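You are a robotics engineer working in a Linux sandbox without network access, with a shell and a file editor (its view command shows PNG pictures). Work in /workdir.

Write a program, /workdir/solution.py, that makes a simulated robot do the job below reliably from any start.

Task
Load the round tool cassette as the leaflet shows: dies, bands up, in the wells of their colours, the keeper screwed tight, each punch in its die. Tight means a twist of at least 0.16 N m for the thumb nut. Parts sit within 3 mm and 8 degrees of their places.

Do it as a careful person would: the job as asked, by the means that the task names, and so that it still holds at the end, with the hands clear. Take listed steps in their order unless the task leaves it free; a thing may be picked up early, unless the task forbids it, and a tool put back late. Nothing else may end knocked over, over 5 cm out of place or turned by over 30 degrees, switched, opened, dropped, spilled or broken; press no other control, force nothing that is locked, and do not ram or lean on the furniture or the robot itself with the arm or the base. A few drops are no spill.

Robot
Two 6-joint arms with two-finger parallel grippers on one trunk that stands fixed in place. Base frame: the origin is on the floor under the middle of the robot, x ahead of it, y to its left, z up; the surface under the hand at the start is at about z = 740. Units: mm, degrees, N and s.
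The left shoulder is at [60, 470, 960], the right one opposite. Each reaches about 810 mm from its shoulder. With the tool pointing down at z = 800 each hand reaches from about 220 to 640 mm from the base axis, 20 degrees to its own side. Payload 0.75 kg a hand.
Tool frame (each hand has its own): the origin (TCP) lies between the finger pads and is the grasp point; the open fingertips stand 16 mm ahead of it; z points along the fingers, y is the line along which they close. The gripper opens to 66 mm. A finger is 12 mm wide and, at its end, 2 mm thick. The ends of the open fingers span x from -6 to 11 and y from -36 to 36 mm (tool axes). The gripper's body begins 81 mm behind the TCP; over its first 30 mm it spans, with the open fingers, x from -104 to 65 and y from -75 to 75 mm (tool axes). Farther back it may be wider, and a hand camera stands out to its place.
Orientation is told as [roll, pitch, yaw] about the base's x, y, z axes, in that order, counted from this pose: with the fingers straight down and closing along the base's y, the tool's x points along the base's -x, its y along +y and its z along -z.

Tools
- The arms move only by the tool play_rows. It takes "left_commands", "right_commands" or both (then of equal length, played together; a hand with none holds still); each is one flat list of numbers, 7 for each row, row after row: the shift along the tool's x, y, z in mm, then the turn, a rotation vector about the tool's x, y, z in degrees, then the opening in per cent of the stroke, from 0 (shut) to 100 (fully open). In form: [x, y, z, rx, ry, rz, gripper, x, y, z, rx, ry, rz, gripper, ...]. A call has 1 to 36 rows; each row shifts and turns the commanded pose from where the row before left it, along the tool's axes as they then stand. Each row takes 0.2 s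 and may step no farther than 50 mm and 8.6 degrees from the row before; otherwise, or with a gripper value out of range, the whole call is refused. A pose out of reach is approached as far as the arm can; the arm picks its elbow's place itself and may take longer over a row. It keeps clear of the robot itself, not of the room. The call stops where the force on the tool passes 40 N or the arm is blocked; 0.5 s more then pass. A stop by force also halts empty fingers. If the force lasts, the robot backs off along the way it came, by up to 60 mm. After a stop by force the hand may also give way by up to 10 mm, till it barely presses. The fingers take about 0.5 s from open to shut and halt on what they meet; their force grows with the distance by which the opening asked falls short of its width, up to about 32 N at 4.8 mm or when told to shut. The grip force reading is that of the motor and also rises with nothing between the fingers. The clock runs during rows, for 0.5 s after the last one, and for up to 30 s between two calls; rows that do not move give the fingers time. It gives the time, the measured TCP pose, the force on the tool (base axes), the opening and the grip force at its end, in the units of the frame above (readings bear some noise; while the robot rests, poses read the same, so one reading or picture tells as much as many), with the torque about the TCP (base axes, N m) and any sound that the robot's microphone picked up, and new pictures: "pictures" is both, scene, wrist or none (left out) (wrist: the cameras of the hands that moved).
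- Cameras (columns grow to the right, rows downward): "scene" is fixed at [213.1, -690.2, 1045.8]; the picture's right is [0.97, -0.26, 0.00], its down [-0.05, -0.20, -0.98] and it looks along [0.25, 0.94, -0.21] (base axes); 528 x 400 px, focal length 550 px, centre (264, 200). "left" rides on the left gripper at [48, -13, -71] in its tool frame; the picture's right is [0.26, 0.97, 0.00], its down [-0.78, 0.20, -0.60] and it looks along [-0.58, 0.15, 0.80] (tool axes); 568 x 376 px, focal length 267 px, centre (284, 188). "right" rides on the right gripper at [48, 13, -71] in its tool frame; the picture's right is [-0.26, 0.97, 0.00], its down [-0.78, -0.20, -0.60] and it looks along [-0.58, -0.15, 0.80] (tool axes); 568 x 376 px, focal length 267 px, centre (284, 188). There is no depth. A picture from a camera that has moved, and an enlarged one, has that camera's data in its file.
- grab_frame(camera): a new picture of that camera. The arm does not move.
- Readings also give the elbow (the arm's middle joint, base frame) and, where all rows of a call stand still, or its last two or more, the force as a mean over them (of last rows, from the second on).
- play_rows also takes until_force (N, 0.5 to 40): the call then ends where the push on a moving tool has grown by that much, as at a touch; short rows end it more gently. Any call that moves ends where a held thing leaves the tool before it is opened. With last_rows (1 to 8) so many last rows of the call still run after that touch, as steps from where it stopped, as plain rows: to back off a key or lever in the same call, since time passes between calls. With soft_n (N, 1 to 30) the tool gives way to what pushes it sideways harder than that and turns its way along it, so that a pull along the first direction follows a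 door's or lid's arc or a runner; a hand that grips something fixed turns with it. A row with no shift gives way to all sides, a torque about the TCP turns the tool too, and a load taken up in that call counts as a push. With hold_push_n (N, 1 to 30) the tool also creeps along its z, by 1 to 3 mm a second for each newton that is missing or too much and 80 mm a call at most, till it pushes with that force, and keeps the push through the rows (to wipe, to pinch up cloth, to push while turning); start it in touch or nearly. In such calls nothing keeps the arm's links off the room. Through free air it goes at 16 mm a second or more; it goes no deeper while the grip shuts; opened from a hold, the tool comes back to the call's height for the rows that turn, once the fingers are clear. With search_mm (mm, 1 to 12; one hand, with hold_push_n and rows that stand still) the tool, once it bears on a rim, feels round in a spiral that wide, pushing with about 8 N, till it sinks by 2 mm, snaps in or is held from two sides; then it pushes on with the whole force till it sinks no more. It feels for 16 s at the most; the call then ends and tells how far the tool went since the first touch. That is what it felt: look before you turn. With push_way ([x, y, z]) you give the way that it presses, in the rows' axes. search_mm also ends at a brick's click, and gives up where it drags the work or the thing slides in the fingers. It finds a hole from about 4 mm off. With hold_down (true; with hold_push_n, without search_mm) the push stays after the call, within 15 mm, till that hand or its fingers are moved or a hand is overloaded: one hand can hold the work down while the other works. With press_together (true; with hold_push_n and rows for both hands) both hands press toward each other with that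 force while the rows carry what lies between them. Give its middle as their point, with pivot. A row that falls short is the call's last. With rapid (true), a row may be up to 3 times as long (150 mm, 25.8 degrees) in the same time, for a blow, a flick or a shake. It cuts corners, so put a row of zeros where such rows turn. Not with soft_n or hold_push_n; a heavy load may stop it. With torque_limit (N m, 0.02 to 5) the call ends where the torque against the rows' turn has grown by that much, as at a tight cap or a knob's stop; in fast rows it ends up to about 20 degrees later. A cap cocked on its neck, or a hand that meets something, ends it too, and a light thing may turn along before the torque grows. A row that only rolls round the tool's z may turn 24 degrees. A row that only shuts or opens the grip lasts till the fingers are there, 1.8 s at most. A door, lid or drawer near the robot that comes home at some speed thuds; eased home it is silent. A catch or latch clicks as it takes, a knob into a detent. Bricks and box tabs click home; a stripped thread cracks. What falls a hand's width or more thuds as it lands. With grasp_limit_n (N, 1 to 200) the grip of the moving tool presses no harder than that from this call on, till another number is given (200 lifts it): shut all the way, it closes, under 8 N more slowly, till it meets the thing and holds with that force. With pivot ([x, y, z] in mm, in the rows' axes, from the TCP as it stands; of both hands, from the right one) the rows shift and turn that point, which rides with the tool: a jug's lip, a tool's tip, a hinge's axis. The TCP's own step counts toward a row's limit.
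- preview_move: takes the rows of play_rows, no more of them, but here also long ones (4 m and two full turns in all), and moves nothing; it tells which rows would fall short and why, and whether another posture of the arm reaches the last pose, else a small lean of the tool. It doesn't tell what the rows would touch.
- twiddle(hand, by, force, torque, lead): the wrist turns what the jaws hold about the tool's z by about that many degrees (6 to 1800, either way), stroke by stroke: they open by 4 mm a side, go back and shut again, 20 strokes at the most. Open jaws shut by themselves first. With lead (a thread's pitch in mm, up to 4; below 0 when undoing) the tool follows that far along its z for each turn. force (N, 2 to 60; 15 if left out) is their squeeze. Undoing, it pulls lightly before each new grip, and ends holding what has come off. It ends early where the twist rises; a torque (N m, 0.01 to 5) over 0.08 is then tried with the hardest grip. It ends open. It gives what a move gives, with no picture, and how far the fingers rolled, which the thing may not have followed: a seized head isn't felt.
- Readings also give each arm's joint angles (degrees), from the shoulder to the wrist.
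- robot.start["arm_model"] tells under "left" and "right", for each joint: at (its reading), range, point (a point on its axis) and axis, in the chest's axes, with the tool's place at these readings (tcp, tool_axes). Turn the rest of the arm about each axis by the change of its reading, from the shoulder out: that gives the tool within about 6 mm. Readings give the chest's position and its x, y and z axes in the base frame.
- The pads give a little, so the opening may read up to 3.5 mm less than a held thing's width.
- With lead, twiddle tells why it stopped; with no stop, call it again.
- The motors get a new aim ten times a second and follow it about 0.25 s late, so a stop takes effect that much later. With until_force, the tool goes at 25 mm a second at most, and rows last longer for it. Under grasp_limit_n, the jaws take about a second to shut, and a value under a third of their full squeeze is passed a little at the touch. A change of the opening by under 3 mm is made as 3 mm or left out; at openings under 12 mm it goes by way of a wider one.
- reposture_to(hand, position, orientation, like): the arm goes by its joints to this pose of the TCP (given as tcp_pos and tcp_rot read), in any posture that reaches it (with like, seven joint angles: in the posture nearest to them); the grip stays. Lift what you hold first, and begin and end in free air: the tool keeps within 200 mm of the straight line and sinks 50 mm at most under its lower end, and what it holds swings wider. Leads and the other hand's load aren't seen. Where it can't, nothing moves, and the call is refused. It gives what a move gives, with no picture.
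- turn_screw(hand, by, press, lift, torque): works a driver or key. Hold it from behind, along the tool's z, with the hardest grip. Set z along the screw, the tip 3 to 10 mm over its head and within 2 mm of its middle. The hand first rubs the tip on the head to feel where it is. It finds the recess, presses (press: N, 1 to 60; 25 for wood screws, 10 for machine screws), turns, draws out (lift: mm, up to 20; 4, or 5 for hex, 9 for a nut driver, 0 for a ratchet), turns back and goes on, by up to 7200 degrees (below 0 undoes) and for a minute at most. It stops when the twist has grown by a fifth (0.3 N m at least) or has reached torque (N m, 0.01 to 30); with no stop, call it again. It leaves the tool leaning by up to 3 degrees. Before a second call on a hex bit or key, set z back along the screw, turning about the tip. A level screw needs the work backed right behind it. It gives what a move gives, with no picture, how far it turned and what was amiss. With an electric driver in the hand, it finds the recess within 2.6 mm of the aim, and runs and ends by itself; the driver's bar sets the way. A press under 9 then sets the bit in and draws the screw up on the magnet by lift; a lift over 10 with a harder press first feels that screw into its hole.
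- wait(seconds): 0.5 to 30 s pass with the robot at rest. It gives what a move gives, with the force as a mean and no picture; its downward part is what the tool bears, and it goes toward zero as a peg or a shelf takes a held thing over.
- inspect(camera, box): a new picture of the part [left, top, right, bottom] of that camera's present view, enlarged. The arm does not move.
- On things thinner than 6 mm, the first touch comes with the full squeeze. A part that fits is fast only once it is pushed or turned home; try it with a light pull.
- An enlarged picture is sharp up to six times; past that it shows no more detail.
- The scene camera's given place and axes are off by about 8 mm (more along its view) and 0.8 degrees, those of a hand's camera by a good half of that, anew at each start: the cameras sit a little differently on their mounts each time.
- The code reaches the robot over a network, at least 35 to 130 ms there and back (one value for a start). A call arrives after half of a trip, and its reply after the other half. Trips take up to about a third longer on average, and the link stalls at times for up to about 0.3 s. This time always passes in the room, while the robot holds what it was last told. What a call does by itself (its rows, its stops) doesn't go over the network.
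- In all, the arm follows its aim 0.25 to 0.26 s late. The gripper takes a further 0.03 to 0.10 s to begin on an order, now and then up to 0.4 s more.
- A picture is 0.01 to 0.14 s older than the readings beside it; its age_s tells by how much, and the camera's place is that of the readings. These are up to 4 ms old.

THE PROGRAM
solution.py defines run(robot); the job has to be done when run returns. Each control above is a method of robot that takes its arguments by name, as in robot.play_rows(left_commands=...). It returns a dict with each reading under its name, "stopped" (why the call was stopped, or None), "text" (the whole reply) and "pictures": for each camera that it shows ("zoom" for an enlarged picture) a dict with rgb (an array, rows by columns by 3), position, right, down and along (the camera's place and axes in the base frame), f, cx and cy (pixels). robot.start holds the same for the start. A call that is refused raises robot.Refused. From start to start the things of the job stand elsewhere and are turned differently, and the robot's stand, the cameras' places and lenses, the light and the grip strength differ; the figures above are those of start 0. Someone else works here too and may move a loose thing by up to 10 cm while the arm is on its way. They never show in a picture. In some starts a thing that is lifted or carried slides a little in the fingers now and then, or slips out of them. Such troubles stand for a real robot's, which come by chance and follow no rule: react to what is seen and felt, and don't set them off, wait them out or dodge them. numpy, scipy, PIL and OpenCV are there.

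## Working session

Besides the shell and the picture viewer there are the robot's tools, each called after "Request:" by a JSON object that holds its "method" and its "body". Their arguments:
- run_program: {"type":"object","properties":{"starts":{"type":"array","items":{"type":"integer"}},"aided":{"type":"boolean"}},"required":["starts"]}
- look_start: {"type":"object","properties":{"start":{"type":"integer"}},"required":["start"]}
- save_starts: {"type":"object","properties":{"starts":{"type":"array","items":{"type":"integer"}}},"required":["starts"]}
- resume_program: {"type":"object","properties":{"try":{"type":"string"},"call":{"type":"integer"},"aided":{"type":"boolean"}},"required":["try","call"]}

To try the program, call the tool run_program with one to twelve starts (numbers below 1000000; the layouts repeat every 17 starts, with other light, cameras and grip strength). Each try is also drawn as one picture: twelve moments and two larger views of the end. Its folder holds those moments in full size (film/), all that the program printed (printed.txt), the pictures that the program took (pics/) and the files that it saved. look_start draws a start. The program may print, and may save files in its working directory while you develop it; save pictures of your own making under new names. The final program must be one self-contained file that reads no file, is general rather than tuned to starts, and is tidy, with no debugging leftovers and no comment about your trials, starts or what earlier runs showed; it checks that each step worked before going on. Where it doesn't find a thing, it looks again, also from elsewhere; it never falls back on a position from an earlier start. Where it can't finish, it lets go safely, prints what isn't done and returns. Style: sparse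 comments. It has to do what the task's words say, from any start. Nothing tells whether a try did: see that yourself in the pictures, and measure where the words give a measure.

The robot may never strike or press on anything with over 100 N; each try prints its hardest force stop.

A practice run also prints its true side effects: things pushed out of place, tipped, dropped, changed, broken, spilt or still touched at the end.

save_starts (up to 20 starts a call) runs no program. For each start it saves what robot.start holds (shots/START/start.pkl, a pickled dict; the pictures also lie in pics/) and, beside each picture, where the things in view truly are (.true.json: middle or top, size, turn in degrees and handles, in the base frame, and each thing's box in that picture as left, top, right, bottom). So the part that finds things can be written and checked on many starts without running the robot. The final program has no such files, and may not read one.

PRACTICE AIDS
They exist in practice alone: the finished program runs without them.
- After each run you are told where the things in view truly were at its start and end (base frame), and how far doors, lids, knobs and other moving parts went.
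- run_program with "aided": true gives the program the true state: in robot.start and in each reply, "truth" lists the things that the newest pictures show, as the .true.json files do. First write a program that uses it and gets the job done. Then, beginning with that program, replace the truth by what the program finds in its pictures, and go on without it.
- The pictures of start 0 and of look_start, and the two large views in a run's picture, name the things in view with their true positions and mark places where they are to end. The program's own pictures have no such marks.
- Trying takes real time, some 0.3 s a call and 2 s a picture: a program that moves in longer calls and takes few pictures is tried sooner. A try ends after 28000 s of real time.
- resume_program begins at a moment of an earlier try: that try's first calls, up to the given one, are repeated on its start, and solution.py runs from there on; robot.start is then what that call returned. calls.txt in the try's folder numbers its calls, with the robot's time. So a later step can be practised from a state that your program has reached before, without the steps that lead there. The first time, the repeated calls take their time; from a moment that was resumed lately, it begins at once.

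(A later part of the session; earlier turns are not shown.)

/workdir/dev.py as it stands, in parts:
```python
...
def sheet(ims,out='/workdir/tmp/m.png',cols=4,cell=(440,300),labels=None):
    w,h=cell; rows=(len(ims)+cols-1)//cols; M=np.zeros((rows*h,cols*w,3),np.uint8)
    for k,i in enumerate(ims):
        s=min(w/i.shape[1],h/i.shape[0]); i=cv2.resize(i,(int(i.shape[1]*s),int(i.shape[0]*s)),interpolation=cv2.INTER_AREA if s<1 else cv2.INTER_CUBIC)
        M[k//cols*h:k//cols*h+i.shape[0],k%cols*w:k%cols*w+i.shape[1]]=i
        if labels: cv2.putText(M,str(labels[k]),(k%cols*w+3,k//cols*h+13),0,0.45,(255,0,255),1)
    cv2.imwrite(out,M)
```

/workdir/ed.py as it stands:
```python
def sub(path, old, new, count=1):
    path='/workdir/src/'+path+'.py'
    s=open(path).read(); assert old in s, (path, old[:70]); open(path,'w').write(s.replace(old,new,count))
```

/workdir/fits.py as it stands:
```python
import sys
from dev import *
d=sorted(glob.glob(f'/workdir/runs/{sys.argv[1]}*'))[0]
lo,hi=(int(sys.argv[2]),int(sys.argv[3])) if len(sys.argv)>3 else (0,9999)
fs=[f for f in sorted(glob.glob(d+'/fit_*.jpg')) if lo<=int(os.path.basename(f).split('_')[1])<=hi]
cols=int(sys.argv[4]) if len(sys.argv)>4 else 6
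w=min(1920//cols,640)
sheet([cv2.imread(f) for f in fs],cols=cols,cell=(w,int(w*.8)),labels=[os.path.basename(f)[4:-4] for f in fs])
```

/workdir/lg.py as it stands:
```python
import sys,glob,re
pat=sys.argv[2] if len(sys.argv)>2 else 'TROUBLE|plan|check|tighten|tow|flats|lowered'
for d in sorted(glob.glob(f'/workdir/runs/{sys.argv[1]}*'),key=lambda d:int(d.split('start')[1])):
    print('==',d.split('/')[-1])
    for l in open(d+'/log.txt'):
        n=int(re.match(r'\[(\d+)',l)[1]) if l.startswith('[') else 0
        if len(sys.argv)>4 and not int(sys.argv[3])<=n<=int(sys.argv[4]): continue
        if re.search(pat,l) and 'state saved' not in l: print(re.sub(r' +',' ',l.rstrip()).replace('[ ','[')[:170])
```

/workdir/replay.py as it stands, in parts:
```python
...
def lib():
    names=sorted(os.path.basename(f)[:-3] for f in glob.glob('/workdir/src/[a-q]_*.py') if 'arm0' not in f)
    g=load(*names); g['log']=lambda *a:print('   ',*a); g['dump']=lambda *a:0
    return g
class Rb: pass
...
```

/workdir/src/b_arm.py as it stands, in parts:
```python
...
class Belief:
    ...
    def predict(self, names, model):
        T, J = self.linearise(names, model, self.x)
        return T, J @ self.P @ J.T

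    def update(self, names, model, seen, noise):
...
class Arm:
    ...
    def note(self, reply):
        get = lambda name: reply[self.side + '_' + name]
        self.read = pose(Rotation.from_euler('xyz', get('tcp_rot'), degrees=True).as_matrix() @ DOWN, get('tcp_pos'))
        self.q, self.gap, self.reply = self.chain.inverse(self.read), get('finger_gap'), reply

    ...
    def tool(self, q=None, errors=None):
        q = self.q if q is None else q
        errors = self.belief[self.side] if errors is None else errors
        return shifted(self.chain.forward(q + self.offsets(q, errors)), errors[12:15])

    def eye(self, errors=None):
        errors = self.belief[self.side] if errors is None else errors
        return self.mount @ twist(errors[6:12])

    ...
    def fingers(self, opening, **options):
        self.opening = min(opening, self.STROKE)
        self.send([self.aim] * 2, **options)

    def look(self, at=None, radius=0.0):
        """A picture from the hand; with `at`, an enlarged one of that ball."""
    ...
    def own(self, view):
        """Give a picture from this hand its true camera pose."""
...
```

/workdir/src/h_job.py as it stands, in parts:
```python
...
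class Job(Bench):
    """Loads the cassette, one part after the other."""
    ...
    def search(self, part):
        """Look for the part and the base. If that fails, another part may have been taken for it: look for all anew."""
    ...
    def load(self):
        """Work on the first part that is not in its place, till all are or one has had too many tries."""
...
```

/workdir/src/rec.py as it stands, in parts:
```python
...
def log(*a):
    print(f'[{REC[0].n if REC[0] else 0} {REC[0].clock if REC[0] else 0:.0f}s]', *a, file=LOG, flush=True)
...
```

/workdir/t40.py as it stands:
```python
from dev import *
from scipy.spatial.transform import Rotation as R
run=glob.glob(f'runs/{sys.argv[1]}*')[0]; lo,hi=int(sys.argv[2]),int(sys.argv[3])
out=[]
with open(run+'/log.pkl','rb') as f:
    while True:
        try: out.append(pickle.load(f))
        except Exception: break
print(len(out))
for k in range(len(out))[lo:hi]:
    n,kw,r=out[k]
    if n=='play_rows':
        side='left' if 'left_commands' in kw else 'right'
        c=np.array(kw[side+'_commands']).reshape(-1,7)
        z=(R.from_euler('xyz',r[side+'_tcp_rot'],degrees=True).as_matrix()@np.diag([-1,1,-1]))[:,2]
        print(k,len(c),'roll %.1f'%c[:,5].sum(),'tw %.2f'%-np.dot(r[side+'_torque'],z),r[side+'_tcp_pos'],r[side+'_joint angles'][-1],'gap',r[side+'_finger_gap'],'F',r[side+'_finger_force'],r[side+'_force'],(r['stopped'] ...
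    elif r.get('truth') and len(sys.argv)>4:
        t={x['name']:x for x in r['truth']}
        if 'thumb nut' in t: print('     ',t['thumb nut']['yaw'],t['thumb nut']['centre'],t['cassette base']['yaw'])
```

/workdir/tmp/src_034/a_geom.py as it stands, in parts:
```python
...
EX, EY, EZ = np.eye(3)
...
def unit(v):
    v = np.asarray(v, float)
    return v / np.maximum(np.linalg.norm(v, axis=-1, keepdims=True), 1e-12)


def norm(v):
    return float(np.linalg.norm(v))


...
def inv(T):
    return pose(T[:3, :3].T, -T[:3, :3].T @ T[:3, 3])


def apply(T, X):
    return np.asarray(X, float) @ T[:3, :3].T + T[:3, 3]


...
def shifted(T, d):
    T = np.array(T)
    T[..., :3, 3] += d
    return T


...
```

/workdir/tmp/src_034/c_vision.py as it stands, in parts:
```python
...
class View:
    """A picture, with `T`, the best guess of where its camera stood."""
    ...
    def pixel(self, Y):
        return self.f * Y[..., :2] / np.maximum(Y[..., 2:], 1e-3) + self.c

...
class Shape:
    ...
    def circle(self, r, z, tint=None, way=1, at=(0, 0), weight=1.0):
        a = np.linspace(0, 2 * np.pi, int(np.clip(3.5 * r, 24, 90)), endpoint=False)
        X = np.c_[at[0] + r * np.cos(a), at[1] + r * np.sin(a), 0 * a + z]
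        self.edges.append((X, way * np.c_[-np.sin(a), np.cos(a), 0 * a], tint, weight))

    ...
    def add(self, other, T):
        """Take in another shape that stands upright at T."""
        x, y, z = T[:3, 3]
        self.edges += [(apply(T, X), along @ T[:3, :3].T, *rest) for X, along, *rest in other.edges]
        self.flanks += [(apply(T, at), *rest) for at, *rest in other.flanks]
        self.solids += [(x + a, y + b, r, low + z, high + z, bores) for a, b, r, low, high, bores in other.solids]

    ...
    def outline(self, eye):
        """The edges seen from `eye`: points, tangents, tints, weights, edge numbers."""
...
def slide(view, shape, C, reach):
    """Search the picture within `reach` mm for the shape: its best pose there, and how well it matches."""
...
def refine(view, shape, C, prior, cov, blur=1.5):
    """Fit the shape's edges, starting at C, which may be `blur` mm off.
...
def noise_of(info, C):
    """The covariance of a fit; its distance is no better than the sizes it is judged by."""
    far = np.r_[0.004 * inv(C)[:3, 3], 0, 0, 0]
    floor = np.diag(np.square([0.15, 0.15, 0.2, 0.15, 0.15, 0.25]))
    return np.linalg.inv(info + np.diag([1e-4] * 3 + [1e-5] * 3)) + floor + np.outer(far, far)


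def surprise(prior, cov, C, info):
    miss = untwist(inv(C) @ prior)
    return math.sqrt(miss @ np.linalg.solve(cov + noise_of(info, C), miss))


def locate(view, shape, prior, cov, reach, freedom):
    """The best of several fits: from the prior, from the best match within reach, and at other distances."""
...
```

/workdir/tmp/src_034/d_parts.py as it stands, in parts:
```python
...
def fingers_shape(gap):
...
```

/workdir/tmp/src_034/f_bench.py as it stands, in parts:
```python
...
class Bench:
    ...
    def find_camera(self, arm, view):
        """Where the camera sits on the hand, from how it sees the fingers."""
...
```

```bash
cd /workdir && cat replay.py | head -50; cat src/rec.py; ls runs/039_start321/pics | head -8; cat src/c_vision.py | sed -n 1,110p
```

```text
from dev import *
def lib():
    names=sorted(os.path.basename(f)[:-3] for f in glob.glob('/workdir/src/[a-q]_*.py') if 'arm0' not in f)
    g=load(*names); g['log']=lambda *a:print('   ',*a); g['dump']=lambda *a:0
    return g
class Rb: pass
def restore(g,path):
    d=pickle.load(open(path,'rb')); r=Rb(); r.start=d['start']; r.truth=d['truth']; b=g['Job'](r); b.belief.__dict__.update(d['belief'])
    for p,s in zip(b.parts,d['parts']): p.__dict__.update({k:s[k] for k in ('pitch','turn','state','last','askew')})
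    for a,s in zip(b.arms,d['arms']):
        a.__dict__.update(s); a.load=next((p for p in b.parts if p.name==s['load']),None)
    return b
def view_at(g,b,L,k):
    n,kw,r=L[k]; arm=b.arms[kw['camera']=='right']
    arm.note(next(L[j][2] for j in range(k,-1,-1) if 'left_tcp_pos' in L[j][2]))
    return arm.own(g['View'](list(r['pictures'].values())[0],arm.gains))
import pickle, time
np.set_printoptions(precision=2, suppress=True, linewidth=200)
LOG = open('log.txt', 'w'); DUMPS = [0]; REC = [None]
def log(*a):
    print(f'[{REC[0].n if REC[0] else 0} {REC[0].clock if REC[0] else 0:.0f}s]', *a, file=LOG, flush=True)
def dump(view, shape, C):
    im = np.clip(view.rgb, 0, 255).astype(np.uint8)[..., ::-1].copy()
    X = shape.outline(inv(C)[:3, 3])[0]; Y = apply(C, X)
    for u, o in zip(view.pixel(Y), view.open_to(Y)):
        if np.abs(u).max() < 3000: cv2.circle(im, (int((u[0] - .5) * 16), int((u[1] - .5) * 16)), 16, (0, 255, 0) if o else (255, 0, 255), -1, cv2.LINE_AA, 4)
    DUMPS[0] += 1; cv2.imwrite(f'fit_{REC[0].n:03d}_{DUMPS[0]:03d}.jpg', im)
class Recorder:
    def __init__(s, robot):
        s._r = robot; s.start = robot.start; s.Refused = robot.Refused; s.f = open('log.pkl', 'wb'); s.n = 0; REC[0] = s; s.truth = {}; s.clock = 0
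        s.put('start', {}, robot.start)
    def put(s, name, kw, r):
        r = dict(r); s.clock = r.get('clock', s.clock)
        for t in r.get('truth') or (): s.truth[t['name']] = t
        if r.get('pictures'):
            r['pictures'] = {k: dict(v, rgb=cv2.imencode('.png', np.ascontiguousarray(v['rgb']))[1]) for k, v in r['pictures'].items()}
        pickle.dump((name, kw, r), s.f); s.f.flush()
    def __getattr__(s, name):
        def call(**kw):
            r = getattr(s._r, name)(**kw); s.n += 1; s.put(name, kw, r); return r
        return call
def truth_name(p, T):
    for n in T:
        if (p.kind in n.split()[-1:] or (p.kind == 'keeper' and 'keeper' in n)) and (not p.colour or p.colour in n): return n
def from_truth(b, robot):
    for p in b.parts:
        n = truth_name(p, robot.truth)
        if n and robot.truth[n]['tilt'] < 10: p.put(robot.truth[n]['centre'], robot.truth[n]['yaw'], 0, 3.0, 3.0)


def save_state(b):
    d = dict(belief=b.belief.__dict__, start={k: v for k, v in b.robot.start.items() if k != 'truth'}, truth=b.robot.truth, n=b.robot.n,
             arms=[{k: (v.name if k == 'load' and v else v) for k, v in a.__dict__.items() if k not in ('robot', 'belief', 'chain', 'reply')} for a in b.arms],
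             tight=b.tight, twists=b.twists, wall=b.wall, parts=[{k: v for k, v in p.__dict__.items() if k not in ('belief', 'shape')} for p in b.parts])
    pickle.dump(d, open(f'state_{b.robot.n:03d}.pkl', 'wb')); log('state saved')
def load_state(robot, path):
    d = pickle.load(open(path, 'rb')); now = robot.start; robot.start = d['start']; robot.n = d['n']; robot.truth = d['truth']
    b = Job(robot); b.tight, b.wall = d.get('tight', False), d.get('wall', 570); b.belief.__dict__.update(d['belief']); b.twists = d.get('twists', [])
    for p, s in zip(b.parts, d['parts']): p.__dict__.update({k: s[k] for k in ('pitch', 'turn', 'state', 'last', 'askew')})
    for a, s in zip(b.arms, d['arms']):
        a.__dict__.update(s); a.load = next((p for p in b.parts if p.name == s['load']), None)
    return b
def tell(b, *parts):
    for p in parts:
        t = b.robot.truth.get(truth_name(p, b.robot.truth)); T = b.where(p) if p.state not in ('lost', 'held') else np.eye(4)
        log('TRUTH', p.name, *([t['centre'], t['yaw'], t['tilt']] if t else []), '| believed', p.state, p.pitch, apply(T, p.height / 2 * EZ), round(bearing(T[:3, 2 if p.pitch == 90 else 0])))
def text(r):
    return ' | '.join(l for l in r['text'].split('\n') if not any(k in l for k in ('chest', 'elbow', 'joint angles', 'joints allow')))


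000_left.json
000_left.png
000_right.json
000_right.png
000_scene.json
000_scene.png
002_zoom.json
002_zoom.png
# ---------------------------------------------------------------- pictures

TINTS = {'red': (1.0, -0.7, -0.3), 'yellow': (0.5, 0.5, -1.0), 'blue': (-0.8, -0.2, 1.0),
         'brass': (1.0, 0.0, -1.0), 'dark': (-0.33, -0.33, -0.33)}
MARGIN = 150


def has_colour(rgb, colour):
    r, g, b = np.moveaxis(rgb, -1, 0)
    warm = np.minimum(np.minimum(r, 1.7 * g), 3.2 * g - 0.6 * r)
    a, c, least = {'red': (r, g, 0.22), 'yellow': (np.minimum(r, 1.15 * g), b, 0.3), 'blue': (b, r, 0.2),
                   'brass': (warm, b, 0.18), 'wood': (warm, b, 0.1)}[colour]
    return (a - c) / (np.abs(a) + c + 25) > least


class View:
    """A picture, with `T`, the best guess of where its camera stood."""

    def __init__(self, picture, gains=(1, 1, 1)):
        self.rgb = np.asarray(picture['rgb'], np.float32) * np.float32(gains)
        self.f, self.c = picture['f'], np.array([picture['cx'], picture['cy']])
        axes = np.array([picture['right'], picture['down'], picture['along']], float).T
        self.T = pose(Rotation.from_matrix(axes).as_matrix(), picture['position'])
        self.size = np.array(self.rgb.shape[1::-1])
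        self.smooth = cv2.GaussianBlur(self.rgb, (0, 0), 0.8)
        self.arm, self.blockers, self.maps = None, [], {}

    def pixel(self, Y):
        return self.f * Y[..., :2] / np.maximum(Y[..., 2:], 1e-3) + self.c

    def project(self, X):
        return self.pixel(apply(inv(self.T), X))

    def ray(self, uv):
        uv = np.asarray(uv, float)
        return np.concatenate([(uv - self.c) / self.f, np.ones(uv.shape[:-1] + (1,))], -1) @ self.T[:3, :3].T

    def on_level(self, uv, z):
        d = self.ray(uv)
        return self.T[:3, 3] + d * ((z - self.T[2, 3]) / np.minimum(d[..., 2:], -1e-3))

    def inside(self, uv, margin=2):
        return np.all((uv > margin) & (uv < self.size - margin), axis=-1)

    def colours(self, uv):
        grid = (uv.reshape(-1, uv.shape[-2], 2) - 0.5).astype(np.float32)
        found = cv2.remap(self.smooth, grid, None, cv2.INTER_LINEAR, borderMode=cv2.BORDER_REPLICATE)
        return found.reshape(uv.shape[:-1] + (3,))

    def edge_map(self, scale, angle, tint):
        """Where the picture, shrunk by `scale`, has edges that face one of 16 ways; with a margin all round."""
        if scale not in self.maps:
            small = cv2.resize(self.rgb, None, fx=scale, fy=scale, interpolation=cv2.INTER_AREA)
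            small = cv2.GaussianBlur(small, (0, 0), 0.9)
            level = small.mean(2, keepdims=True) + 40
            self.maps[scale] = [cv2.Sobel(small, cv2.CV_32F, i, 1 - i, scale=0.125) / level for i in (1, 0)]
        key = (scale, angle if any(tint) else angle % 8, tint)
        if key not in self.maps:
            (gx, gy), c, s = self.maps[scale], math.cos(angle * np.pi / 8), math.sin(angle * np.pi / 8)
            across, lengthwise = c * gx + s * gy, c * gy - s * gx
            if any(tint):
                g = across @ np.float32(tint) - 0.8 * np.abs(lengthwise @ np.float32(tint))
            else:
                g = (np.abs(across) - 0.8 * np.abs(lengthwise)) @ np.full(3, 1 / 3, np.float32)
            g = np.maximum(g, 0) ** 2
            self.maps[key] = np.pad(cv2.dilate(g / (g + 0.03 ** 2), np.ones((2, 2))), MARGIN)
        return self.maps[key]

    def patches(self, colour, small, large):
        """Pixels in the middle of patches of this colour whose size (square mm, on the table) is in this range."""
        mask = cv2.morphologyEx(np.uint8(has_colour(self.smooth, colour)), cv2.MORPH_CLOSE, np.ones((3, 3)))
        _, _, stats, middles = cv2.connectedComponentsWithStats(mask)
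        depth = apply(inv(self.T), self.on_level(middles[1:], TABLE + 20))[:, 2]
        size = stats[1:, cv2.CC_STAT_AREA] * (depth / self.f) ** 2
        return middles[1:][(small < size) & (size < large)] + 0.5

    def on_mat(self, at, radius):
        """Whether a bluish or green mat shows round this place, as it does not on the leaflet."""
        ring = np.array([(radius + more) * heading(a) for more in (8, 18, 28) for a in range(0, 360, 15)])
        uv = self.project(ring + (*at[:2], TABLE))
        colours = self.colours(uv)
        colours = colours[self.inside(uv) & (colours.mean(1) > 45)]
        r, g, b = (colours / (colours.mean(1, keepdims=True) + 10)).T
        return np.sum(((0.05 < b - r) & (b - r < 0.3)) | (g - np.maximum(r, b) > 0.04)) > 0.25 * len(r)

    def open_to(self, Y):
        """Which points (camera frame) lie in the picture with nothing known before them."""
        seen = (Y[:, 2] > 5) & self.inside(self.pixel(Y))
        for T, solid in self.blockers:
            back = inv(T)
            seen &= ~solid.hides(back[:3, 3], apply(back, Y))
        return seen


def white_balance(view):
    """Gains that give the mat in the middle of the table its plain bluish grey."""
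    x, y = np.meshgrid(np.arange(300, 560, 6.0), np.arange(-60, 240, 6.0))
    uv = view.project(np.c_[x.ravel(), y.ravel(), np.full(x.size, TABLE)])
    u, v = uv[view.inside(uv)].astype(int).T
    pixels = view.smooth[v, u]
    pixels = pixels[pixels.mean(1) > 50]
    if len(pixels) < 30:
        return np.ones(3)
    return np.array([0.93, 0.99, 1.08]) / np.median(pixels / pixels.mean(1, keepdims=True), axis=0)


class Hull:
    """A convex solid."""

    def __init__(self, corners):
```

```bash
cd /workdir && sed -n 110,313p src/c_vision.py; cat dev.py | head -40
```

```text
    def __init__(self, corners):
        self.planes = np.unique(ConvexHull(corners).equations.round(3), axis=0)

    def hides(self, eye, X):
        start = self.planes[:, :3] @ eye + self.planes[:, 3]
        rate = (X - eye) @ self.planes[:, :3].T
        t = -start / np.where(np.abs(rate) < 1e-9, 1e-9, rate)
        enter = np.where(rate < 0, t, 0).max(1)
        leave = np.where(rate >= 0, t, 1).min(1)
        return np.maximum(enter, 0) < np.minimum(leave, 1)


class Shape:
    """A part: upright cylinders that hide things, and the edges that show in pictures.

    An edge is (points, tangents, tint); its tint, if any, lies to the left of its tangent."""

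    def __init__(self):
        self.solids, self.edges, self.flanks = [], [], []

    def solid(self, r, low, high, at=(0, 0), bores=()):
        self.solids.append((at[0], at[1], r, low, high, bores))

    def circle(self, r, z, tint=None, way=1, at=(0, 0), weight=1.0):
        a = np.linspace(0, 2 * np.pi, int(np.clip(3.5 * r, 24, 90)), endpoint=False)
        X = np.c_[at[0] + r * np.cos(a), at[1] + r * np.sin(a), 0 * a + z]
        self.edges.append((X, way * np.c_[-np.sin(a), np.cos(a), 0 * a], tint, weight))

    def line(self, a, b, tint=None, weight=1.0):
        a, b = np.asarray(a, float), np.asarray(b, float)
        s = np.linspace(0.12, 0.88, int(np.clip(norm(b - a) / 1.5, 4, 20)))[:, None]
        self.edges.append((a + s * (b - a), np.tile(unit(b - a), (len(s), 1)), tint, weight))

    def hexagon(self, flats, z, turn=0.0, weight=1.0):
        corner = lambda k: heading(turn + 60 * k) * flats / math.sqrt(3) + z * EZ
        for k in range(6):
            self.line(corner(k), corner(k + 1), weight=weight)

    def flank(self, r, low, high, tint=None, weight=1.0):
        self.flanks.append((np.zeros(3), r, low, high, tint, weight))

    def add(self, other, T):
        """Take in another shape that stands upright at T."""
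        x, y, z = T[:3, 3]
        self.edges += [(apply(T, X), along @ T[:3, :3].T, *rest) for X, along, *rest in other.edges]
        self.flanks += [(apply(T, at), *rest) for at, *rest in other.flanks]
        self.solids += [(x + a, y + b, r, low + z, high + z, bores) for a, b, r, low, high, bores in other.solids]

    def hides(self, eye, X, grow=0.0):
        d = X - eye
        a = np.maximum((d[:, :2] ** 2).sum(1), 1e-9)
        dz = np.where(np.abs(d[:, 2]) < 1e-9, 1e-9, d[:, 2])
        hidden = np.zeros(len(X), bool)
        for x, y, r, low, high, bores in self.solids:
            o = eye[:2] - (x, y)
            b = d[:, :2] @ o
            root = np.sqrt(np.maximum(b * b - a * (o @ o - (r + grow) ** 2), 0))
            t1, t2 = (low - grow - eye[2]) / dz, (high + grow - eye[2]) / dz
            enter = np.maximum(np.maximum((-b - root) / a, np.minimum(t1, t2)), 0)
            leave = np.minimum(np.minimum((-b + root) / a, np.maximum(t1, t2)), 1)
            through = enter < leave
            for at, width in bores:
                through &= np.maximum(*(np.linalg.norm(o + t[:, None] * d[:, :2] - at, axis=1) for t in (enter, leave))) > width
            hidden |= through
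        return hidden

    def outline(self, eye):
        """The edges seen from `eye`: points, tangents, tints, weights, edge numbers."""
        edges = list(self.edges)
        for foot, r, low, high, tint, weight in self.flanks:
            far = norm((eye - foot)[:2])
            if far > r + 1:
                z = np.linspace(low + 0.5, high - 0.5, int(np.clip((high - low) / 1.5, 3, 20)))
                for side in (1, -1):
                    at = foot + r * heading(bearing(eye - foot) + side * math.degrees(math.acos(r / far)))
                    edges.append((at + z[:, None] * EZ, np.tile(side * EZ, (len(z), 1)), tint, weight))
        each = [len(e[0]) for e in edges]
        X, along = np.vstack([e[0] for e in edges]), np.vstack([e[1] for e in edges])
        tint = np.repeat([TINTS.get(e[2], (0, 0, 0)) for e in edges], each, axis=0)
        weight, number = np.repeat([e[3] for e in edges], each), np.repeat(np.arange(len(edges)), each)
        seen = ~self.hides(eye, X, -0.12)
        return X[seen], along[seen], tint[seen], weight[seen], number[seen]


class Edges:
    """The edges found in a view near those of a shape at pose C (camera frame)."""

    def __init__(self, view, shape, C, reach):
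        X, along, tint, weight, number = shape.outline(inv(C)[:3, 3])
        Y = apply(C, X)
        seen = view.open_to(Y)
        self.share = min(1.0, seen.sum() / min(0.35 * len(seen) + 1, 70))
        self.view, self.X, self.weight, self.number = view, X[seen], weight[seen], number[seen]
        if not seen.any():
            return
        Y, tint = Y[seen], tint[seen]
        self.tinted = np.abs(tint).sum(1) > 0
        self.uv = view.pixel(Y)
        tangent = unit(view.pixel(Y + 0.05 * along[seen] @ C[:3, :3].T) - self.uv)
        self.normal = np.c_[tangent[:, 1], -tangent[:, 0]]
        n = int(math.ceil(reach)) + 2
        steps = np.arange(-n, n + 1.0)
        line = self.uv[:, None] + steps[None, :, None] * self.normal[:, None]
        strip = sum(view.colours(line + k * tangent[:, None]) for k in (-1.5, 0, 1.5)) / 3
        slope = (strip[:, 2:] - strip[:, :-2]) / 2
        level = strip[:, 1:-1].mean(2) + 40
        plain = np.linalg.norm(slope, axis=2) / math.sqrt(3)
        power = np.where(self.tinted[:, None], (slope * tint[:, None]).sum(2), plain)
        left, mid, right = power[:, :-2], power[:, 1:-1], power[:, 2:]
        peak = (mid >= left) & (mid > right) & (mid > 0) & view.inside(line[:, 2:-2])
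        self.offset = steps[2:-2] + np.where(peak, 0.5 * (left - right) / np.minimum(left - 2 * mid + right, -1e-6), 0)
        strength = (mid / level[:, 1:-1]) ** 2
        self.strength = np.where(peak, strength / (strength + 0.035 ** 2), 0)

    def match(self, C, spread):
        """For each point: how far its edge lies off, how sure that is, and its place."""
        Y = apply(C, self.X)
        moved = ((self.view.pixel(Y) - self.uv) * self.normal).sum(1)
        off = self.offset - moved[:, None]
        w = self.strength ** 2 * np.exp(-0.5 * (off / spread) ** 2)
        total = w.sum(1)
        return (w * off).sum(1) / (total + 1e-9), total / (total + 0.15), Y

    def found(self, C, spread):
        if not len(self.X):
            return 0.0
        return float(np.average(self.match(C, spread)[1], weights=self.weight))

    def jacobian(self, C, Y):
        n, f = self.normal, self.view.f
        g = f / Y[:, 2:] * np.c_[n, -(n * Y[:, :2]).sum(1) / Y[:, 2]] @ C[:3, :3]
        return np.c_[g, np.radians(np.cross(self.X, g))]


def slide(view, shape, C, reach):
    """Search the picture within `reach` mm for the shape: its best pose there, and how well it matches."""
    X, along, tint, weight, _ = shape.outline(inv(C)[:3, 3])
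    Y = apply(C, X)
    depth = max(Y[:, 2].mean(), 20.0)
    scale = min(1.0, 2 ** (round(2 * math.log2(1.1 * depth / view.f)) / 2))
    uv = view.pixel(Y)
    tangent = view.pixel(Y + 0.05 * along @ C[:3, :3].T) - uv
    angle = np.round(np.arctan2(-tangent[:, 0], tangent[:, 1]) * 8 / np.pi).astype(int) % 16
    n = min(math.ceil(reach * view.f * scale / depth), MARGIN // 2)
    corner = np.floor(uv * scale).astype(int) + MARGIN - n
    usable = (Y[:, 2] > 5) & view.inside(uv, (2 - n) / scale)
    score = np.zeros((2 * n + 1, 2 * n + 1), np.float32)
    for (u, v), a, t, w in zip(*(column[usable].tolist() for column in (corner, angle, tint, weight))):
        score += w * view.edge_map(scale, a, tuple(t))[v:v + 2 * n + 1, u:u + 2 * n + 1]
    score = cv2.GaussianBlur(score / weight.sum(), (0, 0), 0.7)
    v, u = np.unravel_index(score.argmax(), score.shape) if score.any() else (n, n)
    middle = Y.mean(0)
    moved = np.r_[(view.pixel(middle) + (np.array([u, v]) - n) / scale - view.c) / view.f, 1]
    return shifted(C, unit(moved) * norm(middle) - middle), float(score.max())


def refine(view, shape, C, prior, cov, blur=1.5):
    """Fit the shape's edges, starting at C, which may be `blur` mm off.

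    Gives the pose, the information that the edges hold about it, and the share of them found."""
    stiff = np.linalg.inv(cov + 1e-6 * np.eye(6))
    mm = view.f / max(C[2, 3], 20.0)
    fine = max(0.7, 0.13 * mm)
    for spread in np.geomspace(max(blur * mm, 1.5), fine, 5):
        edges = Edges(view, shape, C, 2.5 * spread)
        if len(edges.X) < 12:
            return C, np.zeros((6, 6)), 0.0
        for _ in range(3):
            off, sure, Y = edges.match(C, spread)
            J = edges.jacobian(C, Y)
            w = sure * edges.weight * min(1.0, 120 / len(off)) / spread ** 2
            info = (J.T * w) @ J
            C = C @ twist(np.linalg.solve(info + stiff, J.T @ (w * off) - stiff @ untwist(inv(prior) @ C)))
    return C, info, edges.found(C, fine) * edges.share


def noise_of(info, C):
    """The covariance of a fit; its distance is no better than the sizes it is judged by."""
    far = np.r_[0.004 * inv(C)[:3, 3], 0, 0, 0]
    floor = np.diag(np.square([0.15, 0.15, 0.2, 0.15, 0.15, 0.25]))
    return np.linalg.inv(info + np.diag([1e-4] * 3 + [1e-5] * 3)) + floor + np.outer(far, far)


def surprise(prior, cov, C, info):
    miss = untwist(inv(C) @ prior)
    return math.sqrt(miss @ np.linalg.solve(cov + noise_of(info, C), miss))


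def locate(view, shape, prior, cov, reach, freedom):
    """The best of several fits: from the prior, from the best match within reach, and at other distances."""
    first = slide(view, shape, prior, reach)[0]
    ray = unit(first[:3, 3]) * min(math.sqrt(np.trace(freedom[:3, :3])), 5.0)
    starts = [(prior, 0.8), (first, 1.5), (first, 0.6)] + [(shifted(first, k * ray), 0.8) for k in (-1, 1) if norm(ray) > 2]
    fits = [refine(view, shape, C, C, freedom, blur) for C, blur in starts]
    return max(fits, key=lambda fit: fit[2] - 0.003 * min(surprise(prior, cov, *fit[:2]), 7) ** 2)


def spin(view, shape, C, span):
    """Turn the shape about its axis, within this span, to where its edges match best."""
    spread = max(1.0, 0.4 * view.f / C[2, 3])
    turned = [C @ pose(rot(EZ * a)) for a in np.linspace(-span / 2, span / 2, 1 + 2 * math.ceil(span / 7))]
    return max(turned, key=lambda T: Edges(view, shape, T, 2.5 * spread).found(T, spread))


import glob, pickle, sys, os, json
import numpy as np, cv2
np.set_printoptions(precision=2, suppress=True, linewidth=200)
def load(*names):
    g={}
    exec(compile(''.join(open(f'/workdir/src/{n}.py').read() for n in names),'lib','exec'),g); return g
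def readlog(run):
    out=[]
    with open(glob.glob(f'/workdir/runs/{run}*')[0]+'/log.pkl','rb') as f:
        while True:
            try: n,kw,r=pickle.load(f)
            except Exception: break
            for v in (r.get('pictures') or {}).values(): v['rgb']=cv2.imdecode(v['rgb'],1)
            out.append((n,kw,r))
    return out
def draw(view,items,scale=2,crop=None):
    im=np.clip(view.rgb,0,255).astype(np.uint8)[...,::-1]
    im=cv2.resize(im,None,fx=scale,fy=scale,interpolation=cv2.INTER_CUBIC); allu=[]
    for shape,C in items:
        X=shape.outline(np.linalg.inv(C)[:3,3])[0]; Y=X@C[:3,:3].T+C[:3,3]; ok=view.open_to(Y) if len(Y) else []
        for u,o in zip(view.pixel(Y),ok):
            cv2.circle(im,(int((u[0]*scale-0.5)*16),int((u[1]*scale-0.5)*16)),14,(0,255,0) if o else (255,0,255),-1,cv2.LINE_AA,4); allu.append(u)
    if crop is not None and allu:
        a=np.array(allu)*scale; x0,y0=np.maximum(a.min(0)-crop,0).astype(int); x1,y1=(a.max(0)+crop).astype(int); c=im[y0:y1,x0:x1]
        if c.size: im=c
    return im
def sheet(ims,out='/workdir/tmp/m.png',cols=4,cell=(440,300),labels=None):
    w,h=cell; rows=(len(ims)+cols-1)//cols; M=np.zeros((rows*h,cols*w,3),np.uint8)
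    for k,i in enumerate(ims):
        s=min(w/i.shape[1],h/i.shape[0]); i=cv2.resize(i,(int(i.shape[1]*s),int(i.shape[0]*s)),interpolation=cv2.INTER_AREA if s<1 else cv2.INTER_CUBIC)
        M[k//cols*h:k//cols*h+i.shape[0],k%cols*w:k%cols*w+i.shape[1]]=i
        if labels: cv2.putText(M,str(labels[k]),(k%cols*w+3,k//cols*h+13),0,0.45,(255,0,255),1)
    cv2.imwrite(out,M)
```

```bash
cd /workdir && cat > t51.py <<'EOF'
from replay import *
g=lib(); globals().update(g)
run=glob.glob(f'runs/{sys.argv[1]}*')[0]
L=[]
with open(run+'/log.pkl','rb') as f:
    for k in range(5):
        n,kw,r=pickle.load(f)
        for p in (r.get('pictures') or {}).values(): p['rgb']=cv2.imdecode(p['rgb'],1)
        L.append((n,kw,r))
r=Rb(); r.start=L[0][2]; b=Job(r); ims=[]
for arm,k in zip(b.arms,(1,3)):
    for step in (0,1):
        if step: arm.note(L[k][2])
        pic=L[k+1][2]['pictures']['zoom'] if step else r.start['pictures'][arm.side]
        v=arm.own(View(pic,arm.gains)); b.find_camera(arm,v)
        im=np.clip(v.rgb*1.6,0,255).astype(np.uint8)[...,::-1].copy(); C=inv(arm.eye()); sh=fingers_shape(arm.gap)
        for u in v.pixel(apply(C,sh.outline(inv(C)[:3,3])[0])): cv2.circle(im,(int((u[0]-.5)*16),int((u[1]-.5)*16)),12,(0,255,0),-1,cv2.LINE_AA,4)
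        ims.append(im); print(arm.gap,v.f)
sheet(ims,cols=2,cell=(900,620),labels=['l0','l1','r0','r1'])
EOF
python3 t51.py 039_start321
```

```text
    camera left 0.58 [-0.6   1.07  3.18  0.48  0.08 -0.64]
66.0 267.2
    camera left 0.85 [ 1.02 -0.72  7.83  0.03  0.11 -0.05]
24.1 427.2
    camera right 0.79 [-3.48  2.14 -3.78  0.11  0.47 -0.79]
66.0 267.2
    camera right 0.77 [-3.39  2.08 -3.62  0.08  0.87 -0.85]
24.1 463.7
```

View /workdir/tmp/m.png

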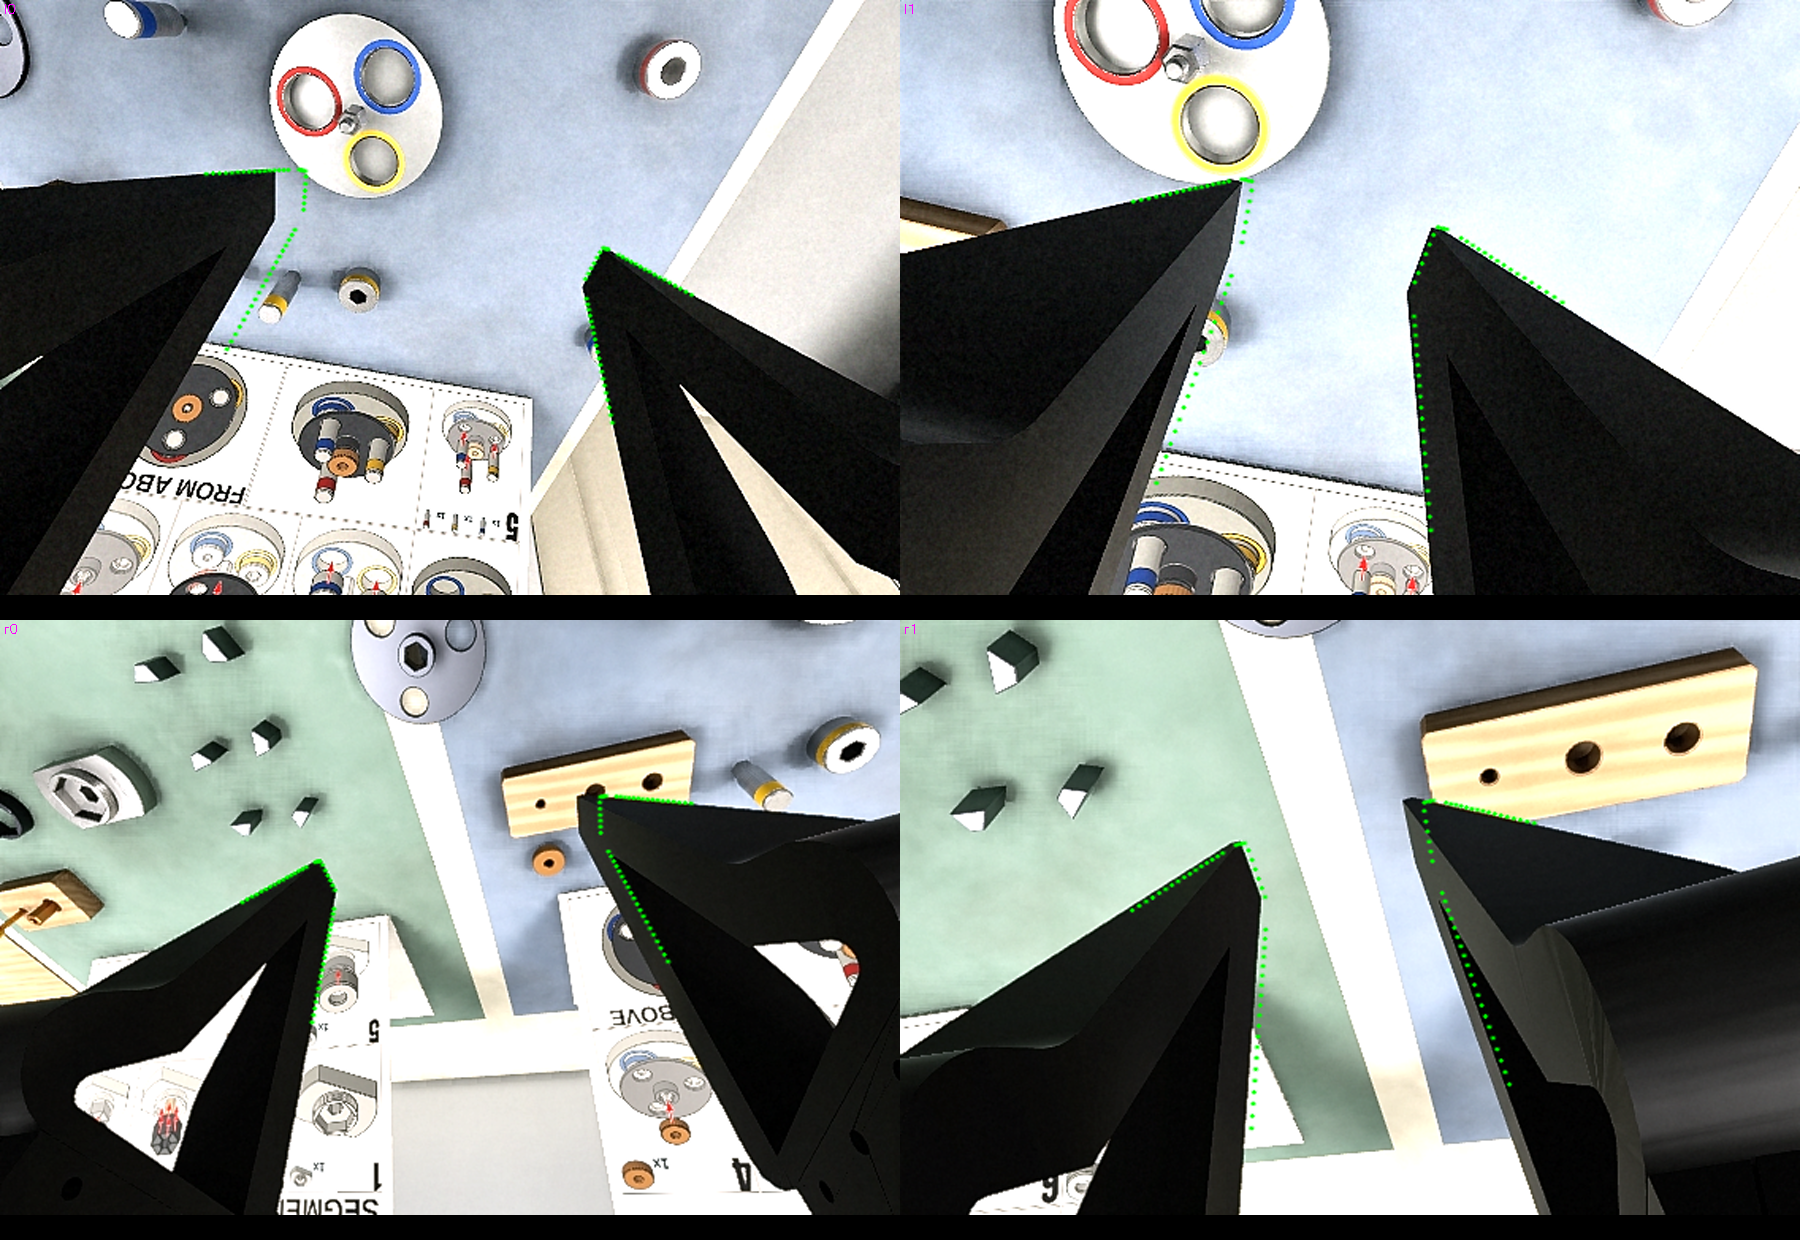

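```bash
cd /workdir && cat > e61.py <<'EOF'
from ed import sub
sub('f_bench', '''    def find_camera(self, arm, view):
        """Where the camera sits on the hand, from how it sees the fingers."""
        model = lambda errors: inv(arm.eye(errors))
        prior, cov = self.belief.predict([arm.side], model)
        reach = 3 * math.sqrt(cov[0, 0] + cov[1, 1]) + 1
        C, info, score = locate(view, fingers_shape(arm.gap), prior, cov, reach, 4 * cov + 0.03 * np.eye(6))
        if score > 0.4:
            self.belief.update([arm.side], model, C, noise_of(info, C))
        log('camera', arm.side, round(score, 2), self.belief[arm.side][6:12])
''', '''    def find_camera(self, arm):
        """Where the camera sits on the hand, from how it sees the fingers at two openings."""
        wide = arm.own(View(self.robot.start['pictures'][arm.side], arm.gains)), fingers_shape(arm.gap)
        arm.fingers(24)
        narrow = arm.look(apply(arm.tool(), 3 * EX), 40), fingers_shape(arm.gap)
        model = lambda errors: inv(arm.eye(errors))
        prior, cov = self.belief.predict([arm.side], model)
        pairs, freedom = [], 4 * cov + 0.03 * np.eye(6)
        for depth in range(-20, 21, 2):
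            C = slide(*wide, shifted(prior, depth * unit(prior[:3, 3])), 18)[0]
            first = refine(*wide, C, C, freedom, 1.0)
            pairs.append((first, refine(*narrow, first[0], first[0], freedom / 16, 0.6)))
        for C, info, score in max(pairs, key=lambda pair: pair[0][2] + pair[1][2] - 0.002 * surprise(prior, cov, *pair[0][:2]) ** 2):
            if score > 0.5:
                self.belief.update([arm.side], model, C, noise_of(info, C))
            log('camera', arm.side, round(score, 2), self.belief[arm.side][6:12])
''')
sub('h_job', '''            self.find_camera(arm, arm.own(View(self.robot.start['pictures'][arm.side], arm.gains)))
            arm.fingers(24)
            self.find_camera(arm, arm.look(apply(arm.tool(), 3 * EX), 36))
''', '''            self.find_camera(arm)
''')
EOF
python3 e61.py && cat > t52.py <<'EOF'
from replay import *
import re,time
g=lib(); globals().update(g)
out=[]; g['log']=lambda *a:out.append(a)
seen=set()
for run in sorted(glob.glob('runs/0[23]*'),reverse=True)[int(sys.argv[1])::2]:
    s=run.split('start')[1]
    if s in seen or not os.path.exists(run+'/log.pkl'): continue
    L=[]
    try:
        with open(run+'/log.pkl','rb') as f:
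            for k in range(5):
                n,kw,r=pickle.load(f)
                for p in (r.get('pictures') or {}).values(): p['rgb']=cv2.imdecode(p['rgb'],1)
                L.append((n,kw,r))
    except Exception: continue
    if [l[0] for l in L]!=['start','play_rows','inspect','play_rows','inspect'] or L[0][2]['clock']>0: continue
    seen.add(s)
    old=[re.search(r'camera \w+ (\S+) \[(.*)\]',l) for l in open(run+'/log.txt') if ' camera ' in l]
    r=Rb(); r.start=L[0][2]; it=iter(L[1:]); r.play_rows=r.inspect=lambda **k:next(it)[2]
    b=Job(r); out.clear(); t=time.time()
    for k,arm in enumerate(b.arms):
        b.find_camera(arm); new=b.belief[arm.side][6:12]; o=np.array(old[2*k+1][2].split(),float)
        print(run[5:],arm.side,'old',old[2*k][1],old[2*k+1][1],'new',out[-2][2],out[-1][2],new,'diff %.1f'%norm((new-o)[:3]),'t %.1f'%(time.time()-t),flush=True)
EOF
(python3 t52.py 0 > tmp/c0.txt & python3 t52.py 1 > tmp/c1.txt; wait); cat tmp/c0.txt tmp/c1.txt | wc -l; cat tmp/c0.txt tmp/c1.txt | awk '{d=$(NF-2); if (d>0.5 || $7<0.82 || $8<0.79) print}' | sed 's/  */ /g'; head -3 tmp/c0.txt
```

```text
162
039_start328 right old 0.58 0.85 new 0.87 0.86 [-0.29 1.19 8.78 -0.2 -0.11 -0.23] diff 4.2 t 1.0
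039_start324 left old 0.56 0.8 new 0.86 0.82 [-2.21 -0.91 9.06 -0.14 -0.06 -0.03] diff 4.2 t 0.5
039_start324 right old 0.81 0.86 new 0.81 0.86 [ 6.53 1.18 -2.73 -0.06 -0.05 -0.03] diff 0.0 t 1.0
038_start321 left old 0.58 0.85 new 0.87 0.85 [ 1.62 -1.68 10.5 -0.18 0.26 0.41] diff 2.9 t 0.5
038_start321 right old 0.79 0.77 new 0.84 0.86 [ -0.45 4.02 -11.34 0.13 0.05 0.14] diff 8.5 t 0.9
038_start104 right old 0.84 0.78 new 0.84 0.78 [ 1.33 -0.15 3.88 -0.2 -0.38 -0.15] diff 0.1 t 0.9
037_start22 right old 0.54 0.86 new 0.85 0.87 [-4.86 -4.16 13.87 -0.24 -0.34 0.08] diff 3.9 t 0.9
033_start207 right old 0.81 0.84 new 0.81 0.84 [ 1.36 -1.44 -4.56 0.05 -0.1 0.12] diff 0.1 t 1.0
033_start205 right old 0.78 0.75 new 0.82 0.83 [ -1.09 4.51 -11.1 -0.17 -0.53 0.13] diff 8.5 t 1.1
032_start112 right old 0.79 0.77 new 0.86 0.84 [ -1.37 1.14 -10.61 0.06 -0.29 0.13] diff 8.3 t 0.8
025_start25 right old 0.79 0.86 new 0.79 0.86 [ 0.56 -3.06 -7.88 0.16 0.17 0.03] diff 0.2 t 1.1
024_start8 left old 0.61 0.86 new 0.87 0.86 [-2.01 -1.9 8.79 -0.07 0.09 -0.44] diff 1.4 t 0.5
039_start327 right old 0.62 0.85 new 0.86 0.85 [-2.91 1.59 12.24 0. -0.3 0.13] diff 2.7 t 0.7
039_start321 left old 0.58 0.85 new 0.87 0.85 [ 1.62 -1.68 10.5 -0.18 0.26 0.41] diff 2.9 t 0.3
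039_start321 right old 0.79 0.77 new 0.84 0.86 [ -0.45 4.02 -11.34 0.13 0.05 0.15] diff 8.5 t 0.6
038_start306 right old 0.8 0.77 new 0.86 0.85 [ 1.13 0.2 -11.75 0.05 -0.41 0.36] diff 7.0 t 0.7
033_start204 right old 0.78 0.74 new 0.86 0.85 [ 1.13 -0.72 -8.51 0.25 -0.19 -0.2 ] diff 7.2 t 0.9
032_start113 right old 0.81 0.86 new 0.81 0.86 [ 3.5 1.44 0.08 -0.18 0.05 0.3 ] diff 0.0 t 0.9
027_start105 right old 0.8 0.86 new 0.8 0.86 [ 0.31 1.87 0.63 -0.11 0.08 0.84] diff 0.1 t 1.0
025_start22 right old 0.54 0.86 new 0.85 0.87 [-4.86 -4.15 13.87 -0.24 -0.34 0.08] diff 3.9 t 1.1
039_start330 left old 0.86 0.86 new 0.86 0.86 [-2.32  0.27  7.67 -0.28  0.4  -0.38] diff 0.0 t 0.5
039_start330 right old 0.85 0.84 new 0.85 0.84 [ 5.26  1.78 -6.8  -0.26  0.02  0.16] diff 0.1 t 1.0
039_start328 left old 0.86 0.85 new 0.86 0.85 [-3.21  5.42  0.53 -0.09 -0.15 -0.2 ] diff 0.0 t 0.5
```

```bash
cd /workdir && python3 - <<'EOF'
from ed import sub
sub('f_bench','range(-20, 21, 2)','range(-24, 25, 2)')
sub('b_arm','[4, 4, 5, 0.4, 0.4, 0.5]','[4, 4, 6, 0.4, 0.4, 0.5]')
EOF
python3 lg.py 039_start322 '.' 325 346 | cut -c1-150; python3 t40.py 039_start322 326 346; python3 fits.py 039_start322 326 346 4
```

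```text
== 039_start322
[325 520s] held blue punch 0.75 [0.18 -0.1 0.68 0.15 -0.42 -0.02] gap 16.8
[325 520s] TRUTH blue punch [604.0, -101.0, 810.0] 4.0 0 | believed held 0 [0. 0. 31.] 0
[325 520s] TRUTH base [359.0, 122.0, 769.0] 126.0 0 | believed loose 0 [358.96 119.04 768.85] 125
[325 520s] travel right [361.13 78.36 892.78] level 150 room 0.6 rows 11
[327 524s] fit base 0 0.72 miss [-0.33 0.38 0.74 0.1 -0.02 -0.16] surprise 1.1
[328 524s] held blue punch 0.65 [0.01 -0. -0.02 0.03 -0.05 -0.01] gap 16.8
[330 527s] fit base 0 0.7 miss [0.02 -0.23 0.37 -0.44 -0.33 0.94] surprise 3.6
[331 527s] held blue punch 0.7 [-0.02 0.05 0.01 0.07 -0.05 -0.03] gap 16.8
[332 529s] hover [0.77 0.98 3.13] [0.14 -0.14 -0.29]
[334 532s] hover [0.01 -0.8 0.76] [0.26 -0.03 -0.24]
[335 533s] lowered 8.0 [3.54 0.32 16.53] [16.8, 29.4, -2.5]
[336 538s] lowered 8.0 [2.84 1.58 16.45] [-15.5, -28.8, 2.3]
[337 542s] lowered 8.0 [4.73 1.12 16.33] [-14.9, -26.8, 3.0]
[339 545s] held blue punch 0.68 [-0.93 -0.26 0.16 -0.27 1.25 -0.01] gap 16.8
[339 545s] travel right [360.68 75.67 892.56] level 124 room 2.6 rows 4
[340 546s] TROUBLE right hand: stopped in row 3 (right hand): the force on the tool passed its limit at 40 N (the readings are from after the stop); t
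[342 550s] TROUBLE right hand: stopped in row 8 (right hand): the force on the tool passed its limit at 40 N (the readings are from after the stop); t
[344 554s] TROUBLE right hand: stopped in row 8 (right hand): the force on the tool passed its limit at 40 N (the readings are from after the stop); t
[344 554s] TRUTH blue punch [354.0, 116.0, 861.0] 57.0 30 | believed held 0 [0. 0. 31.] 0
[344 554s] TRUTH base [359.0, 121.0, 769.0] 126.0 0 | believed loose 0 [358.98 119.23 768.84] 125
[344 554s] travel right [360.68 75.67 892.56] level 0 room 3.0 rows 4
[346 556s] fit base 0 0.73 miss [0.55 0.08 0.4 0.05 -0.27 -0.25] surprise 0.7
381
326 13 roll -41.2 tw 0.02 [363.2, 84.1, 892.8] -53.0 gap 16.8 F 33.5 [3.1, 3.5, -5.9] 
329 9 roll 0.9 tw 0.05 [352.9, 156.7, 841.5] -44.1 gap 16.8 F 33.2 [5.3, 7.1, 3.9] 
332 4 roll 0.2 tw 0.08 [351.9, 155.4, 824.3] -45.1 gap 16.8 F 32.3 [-18.1, -27.7, 2.0] 
333 2 roll -0.9 tw -0.01 [352.5, 156.5, 838.6] -44.0 gap 16.8 F 33.7 [-2.3, -2.9, -9.6] 
334 4 roll 0.9 tw 0.03 [352.5, 157.4, 826.7] -44.4 gap 16.8 F 33.1 [-2.0, -3.5, 1.9] 
335 5 roll -0.5 tw 0.04 [354.0, 158.8, 825.0] -44.6 gap 16.8 F 32.8 [16.8, 29.4, -2.5] 
336 18 roll 0.3 tw -0.01 [352.6, 158.8, 824.9] -44.9 gap 16.8 F 33.0 [-15.5, -28.8, 2.3] 
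337 18 roll 0.0 tw -0.00 [353.8, 160.0, 824.8] -44.9 gap 16.8 F 33.4 [-14.9, -26.8, 3.0] 
338 11 roll 0.2 tw -0.01 [354.7, 163.4, 899.8] -39.0 gap 16.8 F 32.8 [-3.0, -5.0, 0.9] 
340 6 roll -1.1 tw -0.08 [359.5, 143.3, 870.5] -44.6 gap 16.8 F 32.6 [-9.6, -16.1, 1.6] stopped in row 3 (right hand):
342 10 roll -0.7 tw -0.05 [352.1, 134.2, 847.2] -41.5 gap 16.8 F 33.5 [5.7, 7.7, 1.7] stopped in row 8 (right hand):
344 9 roll 0.0 tw 0.03 [353.3, 114.7, 868.9] -41.5 gap 16.8 F 33.2 [-17.2, -28.5, -2.7] stopped in row 8 (right hand):
345 6 roll -2.6 tw 0.05 [355.8, 81.6, 879.3] -54.8 gap 16.8 F 32.6 [14.3, 22.4, -4.6] 
```

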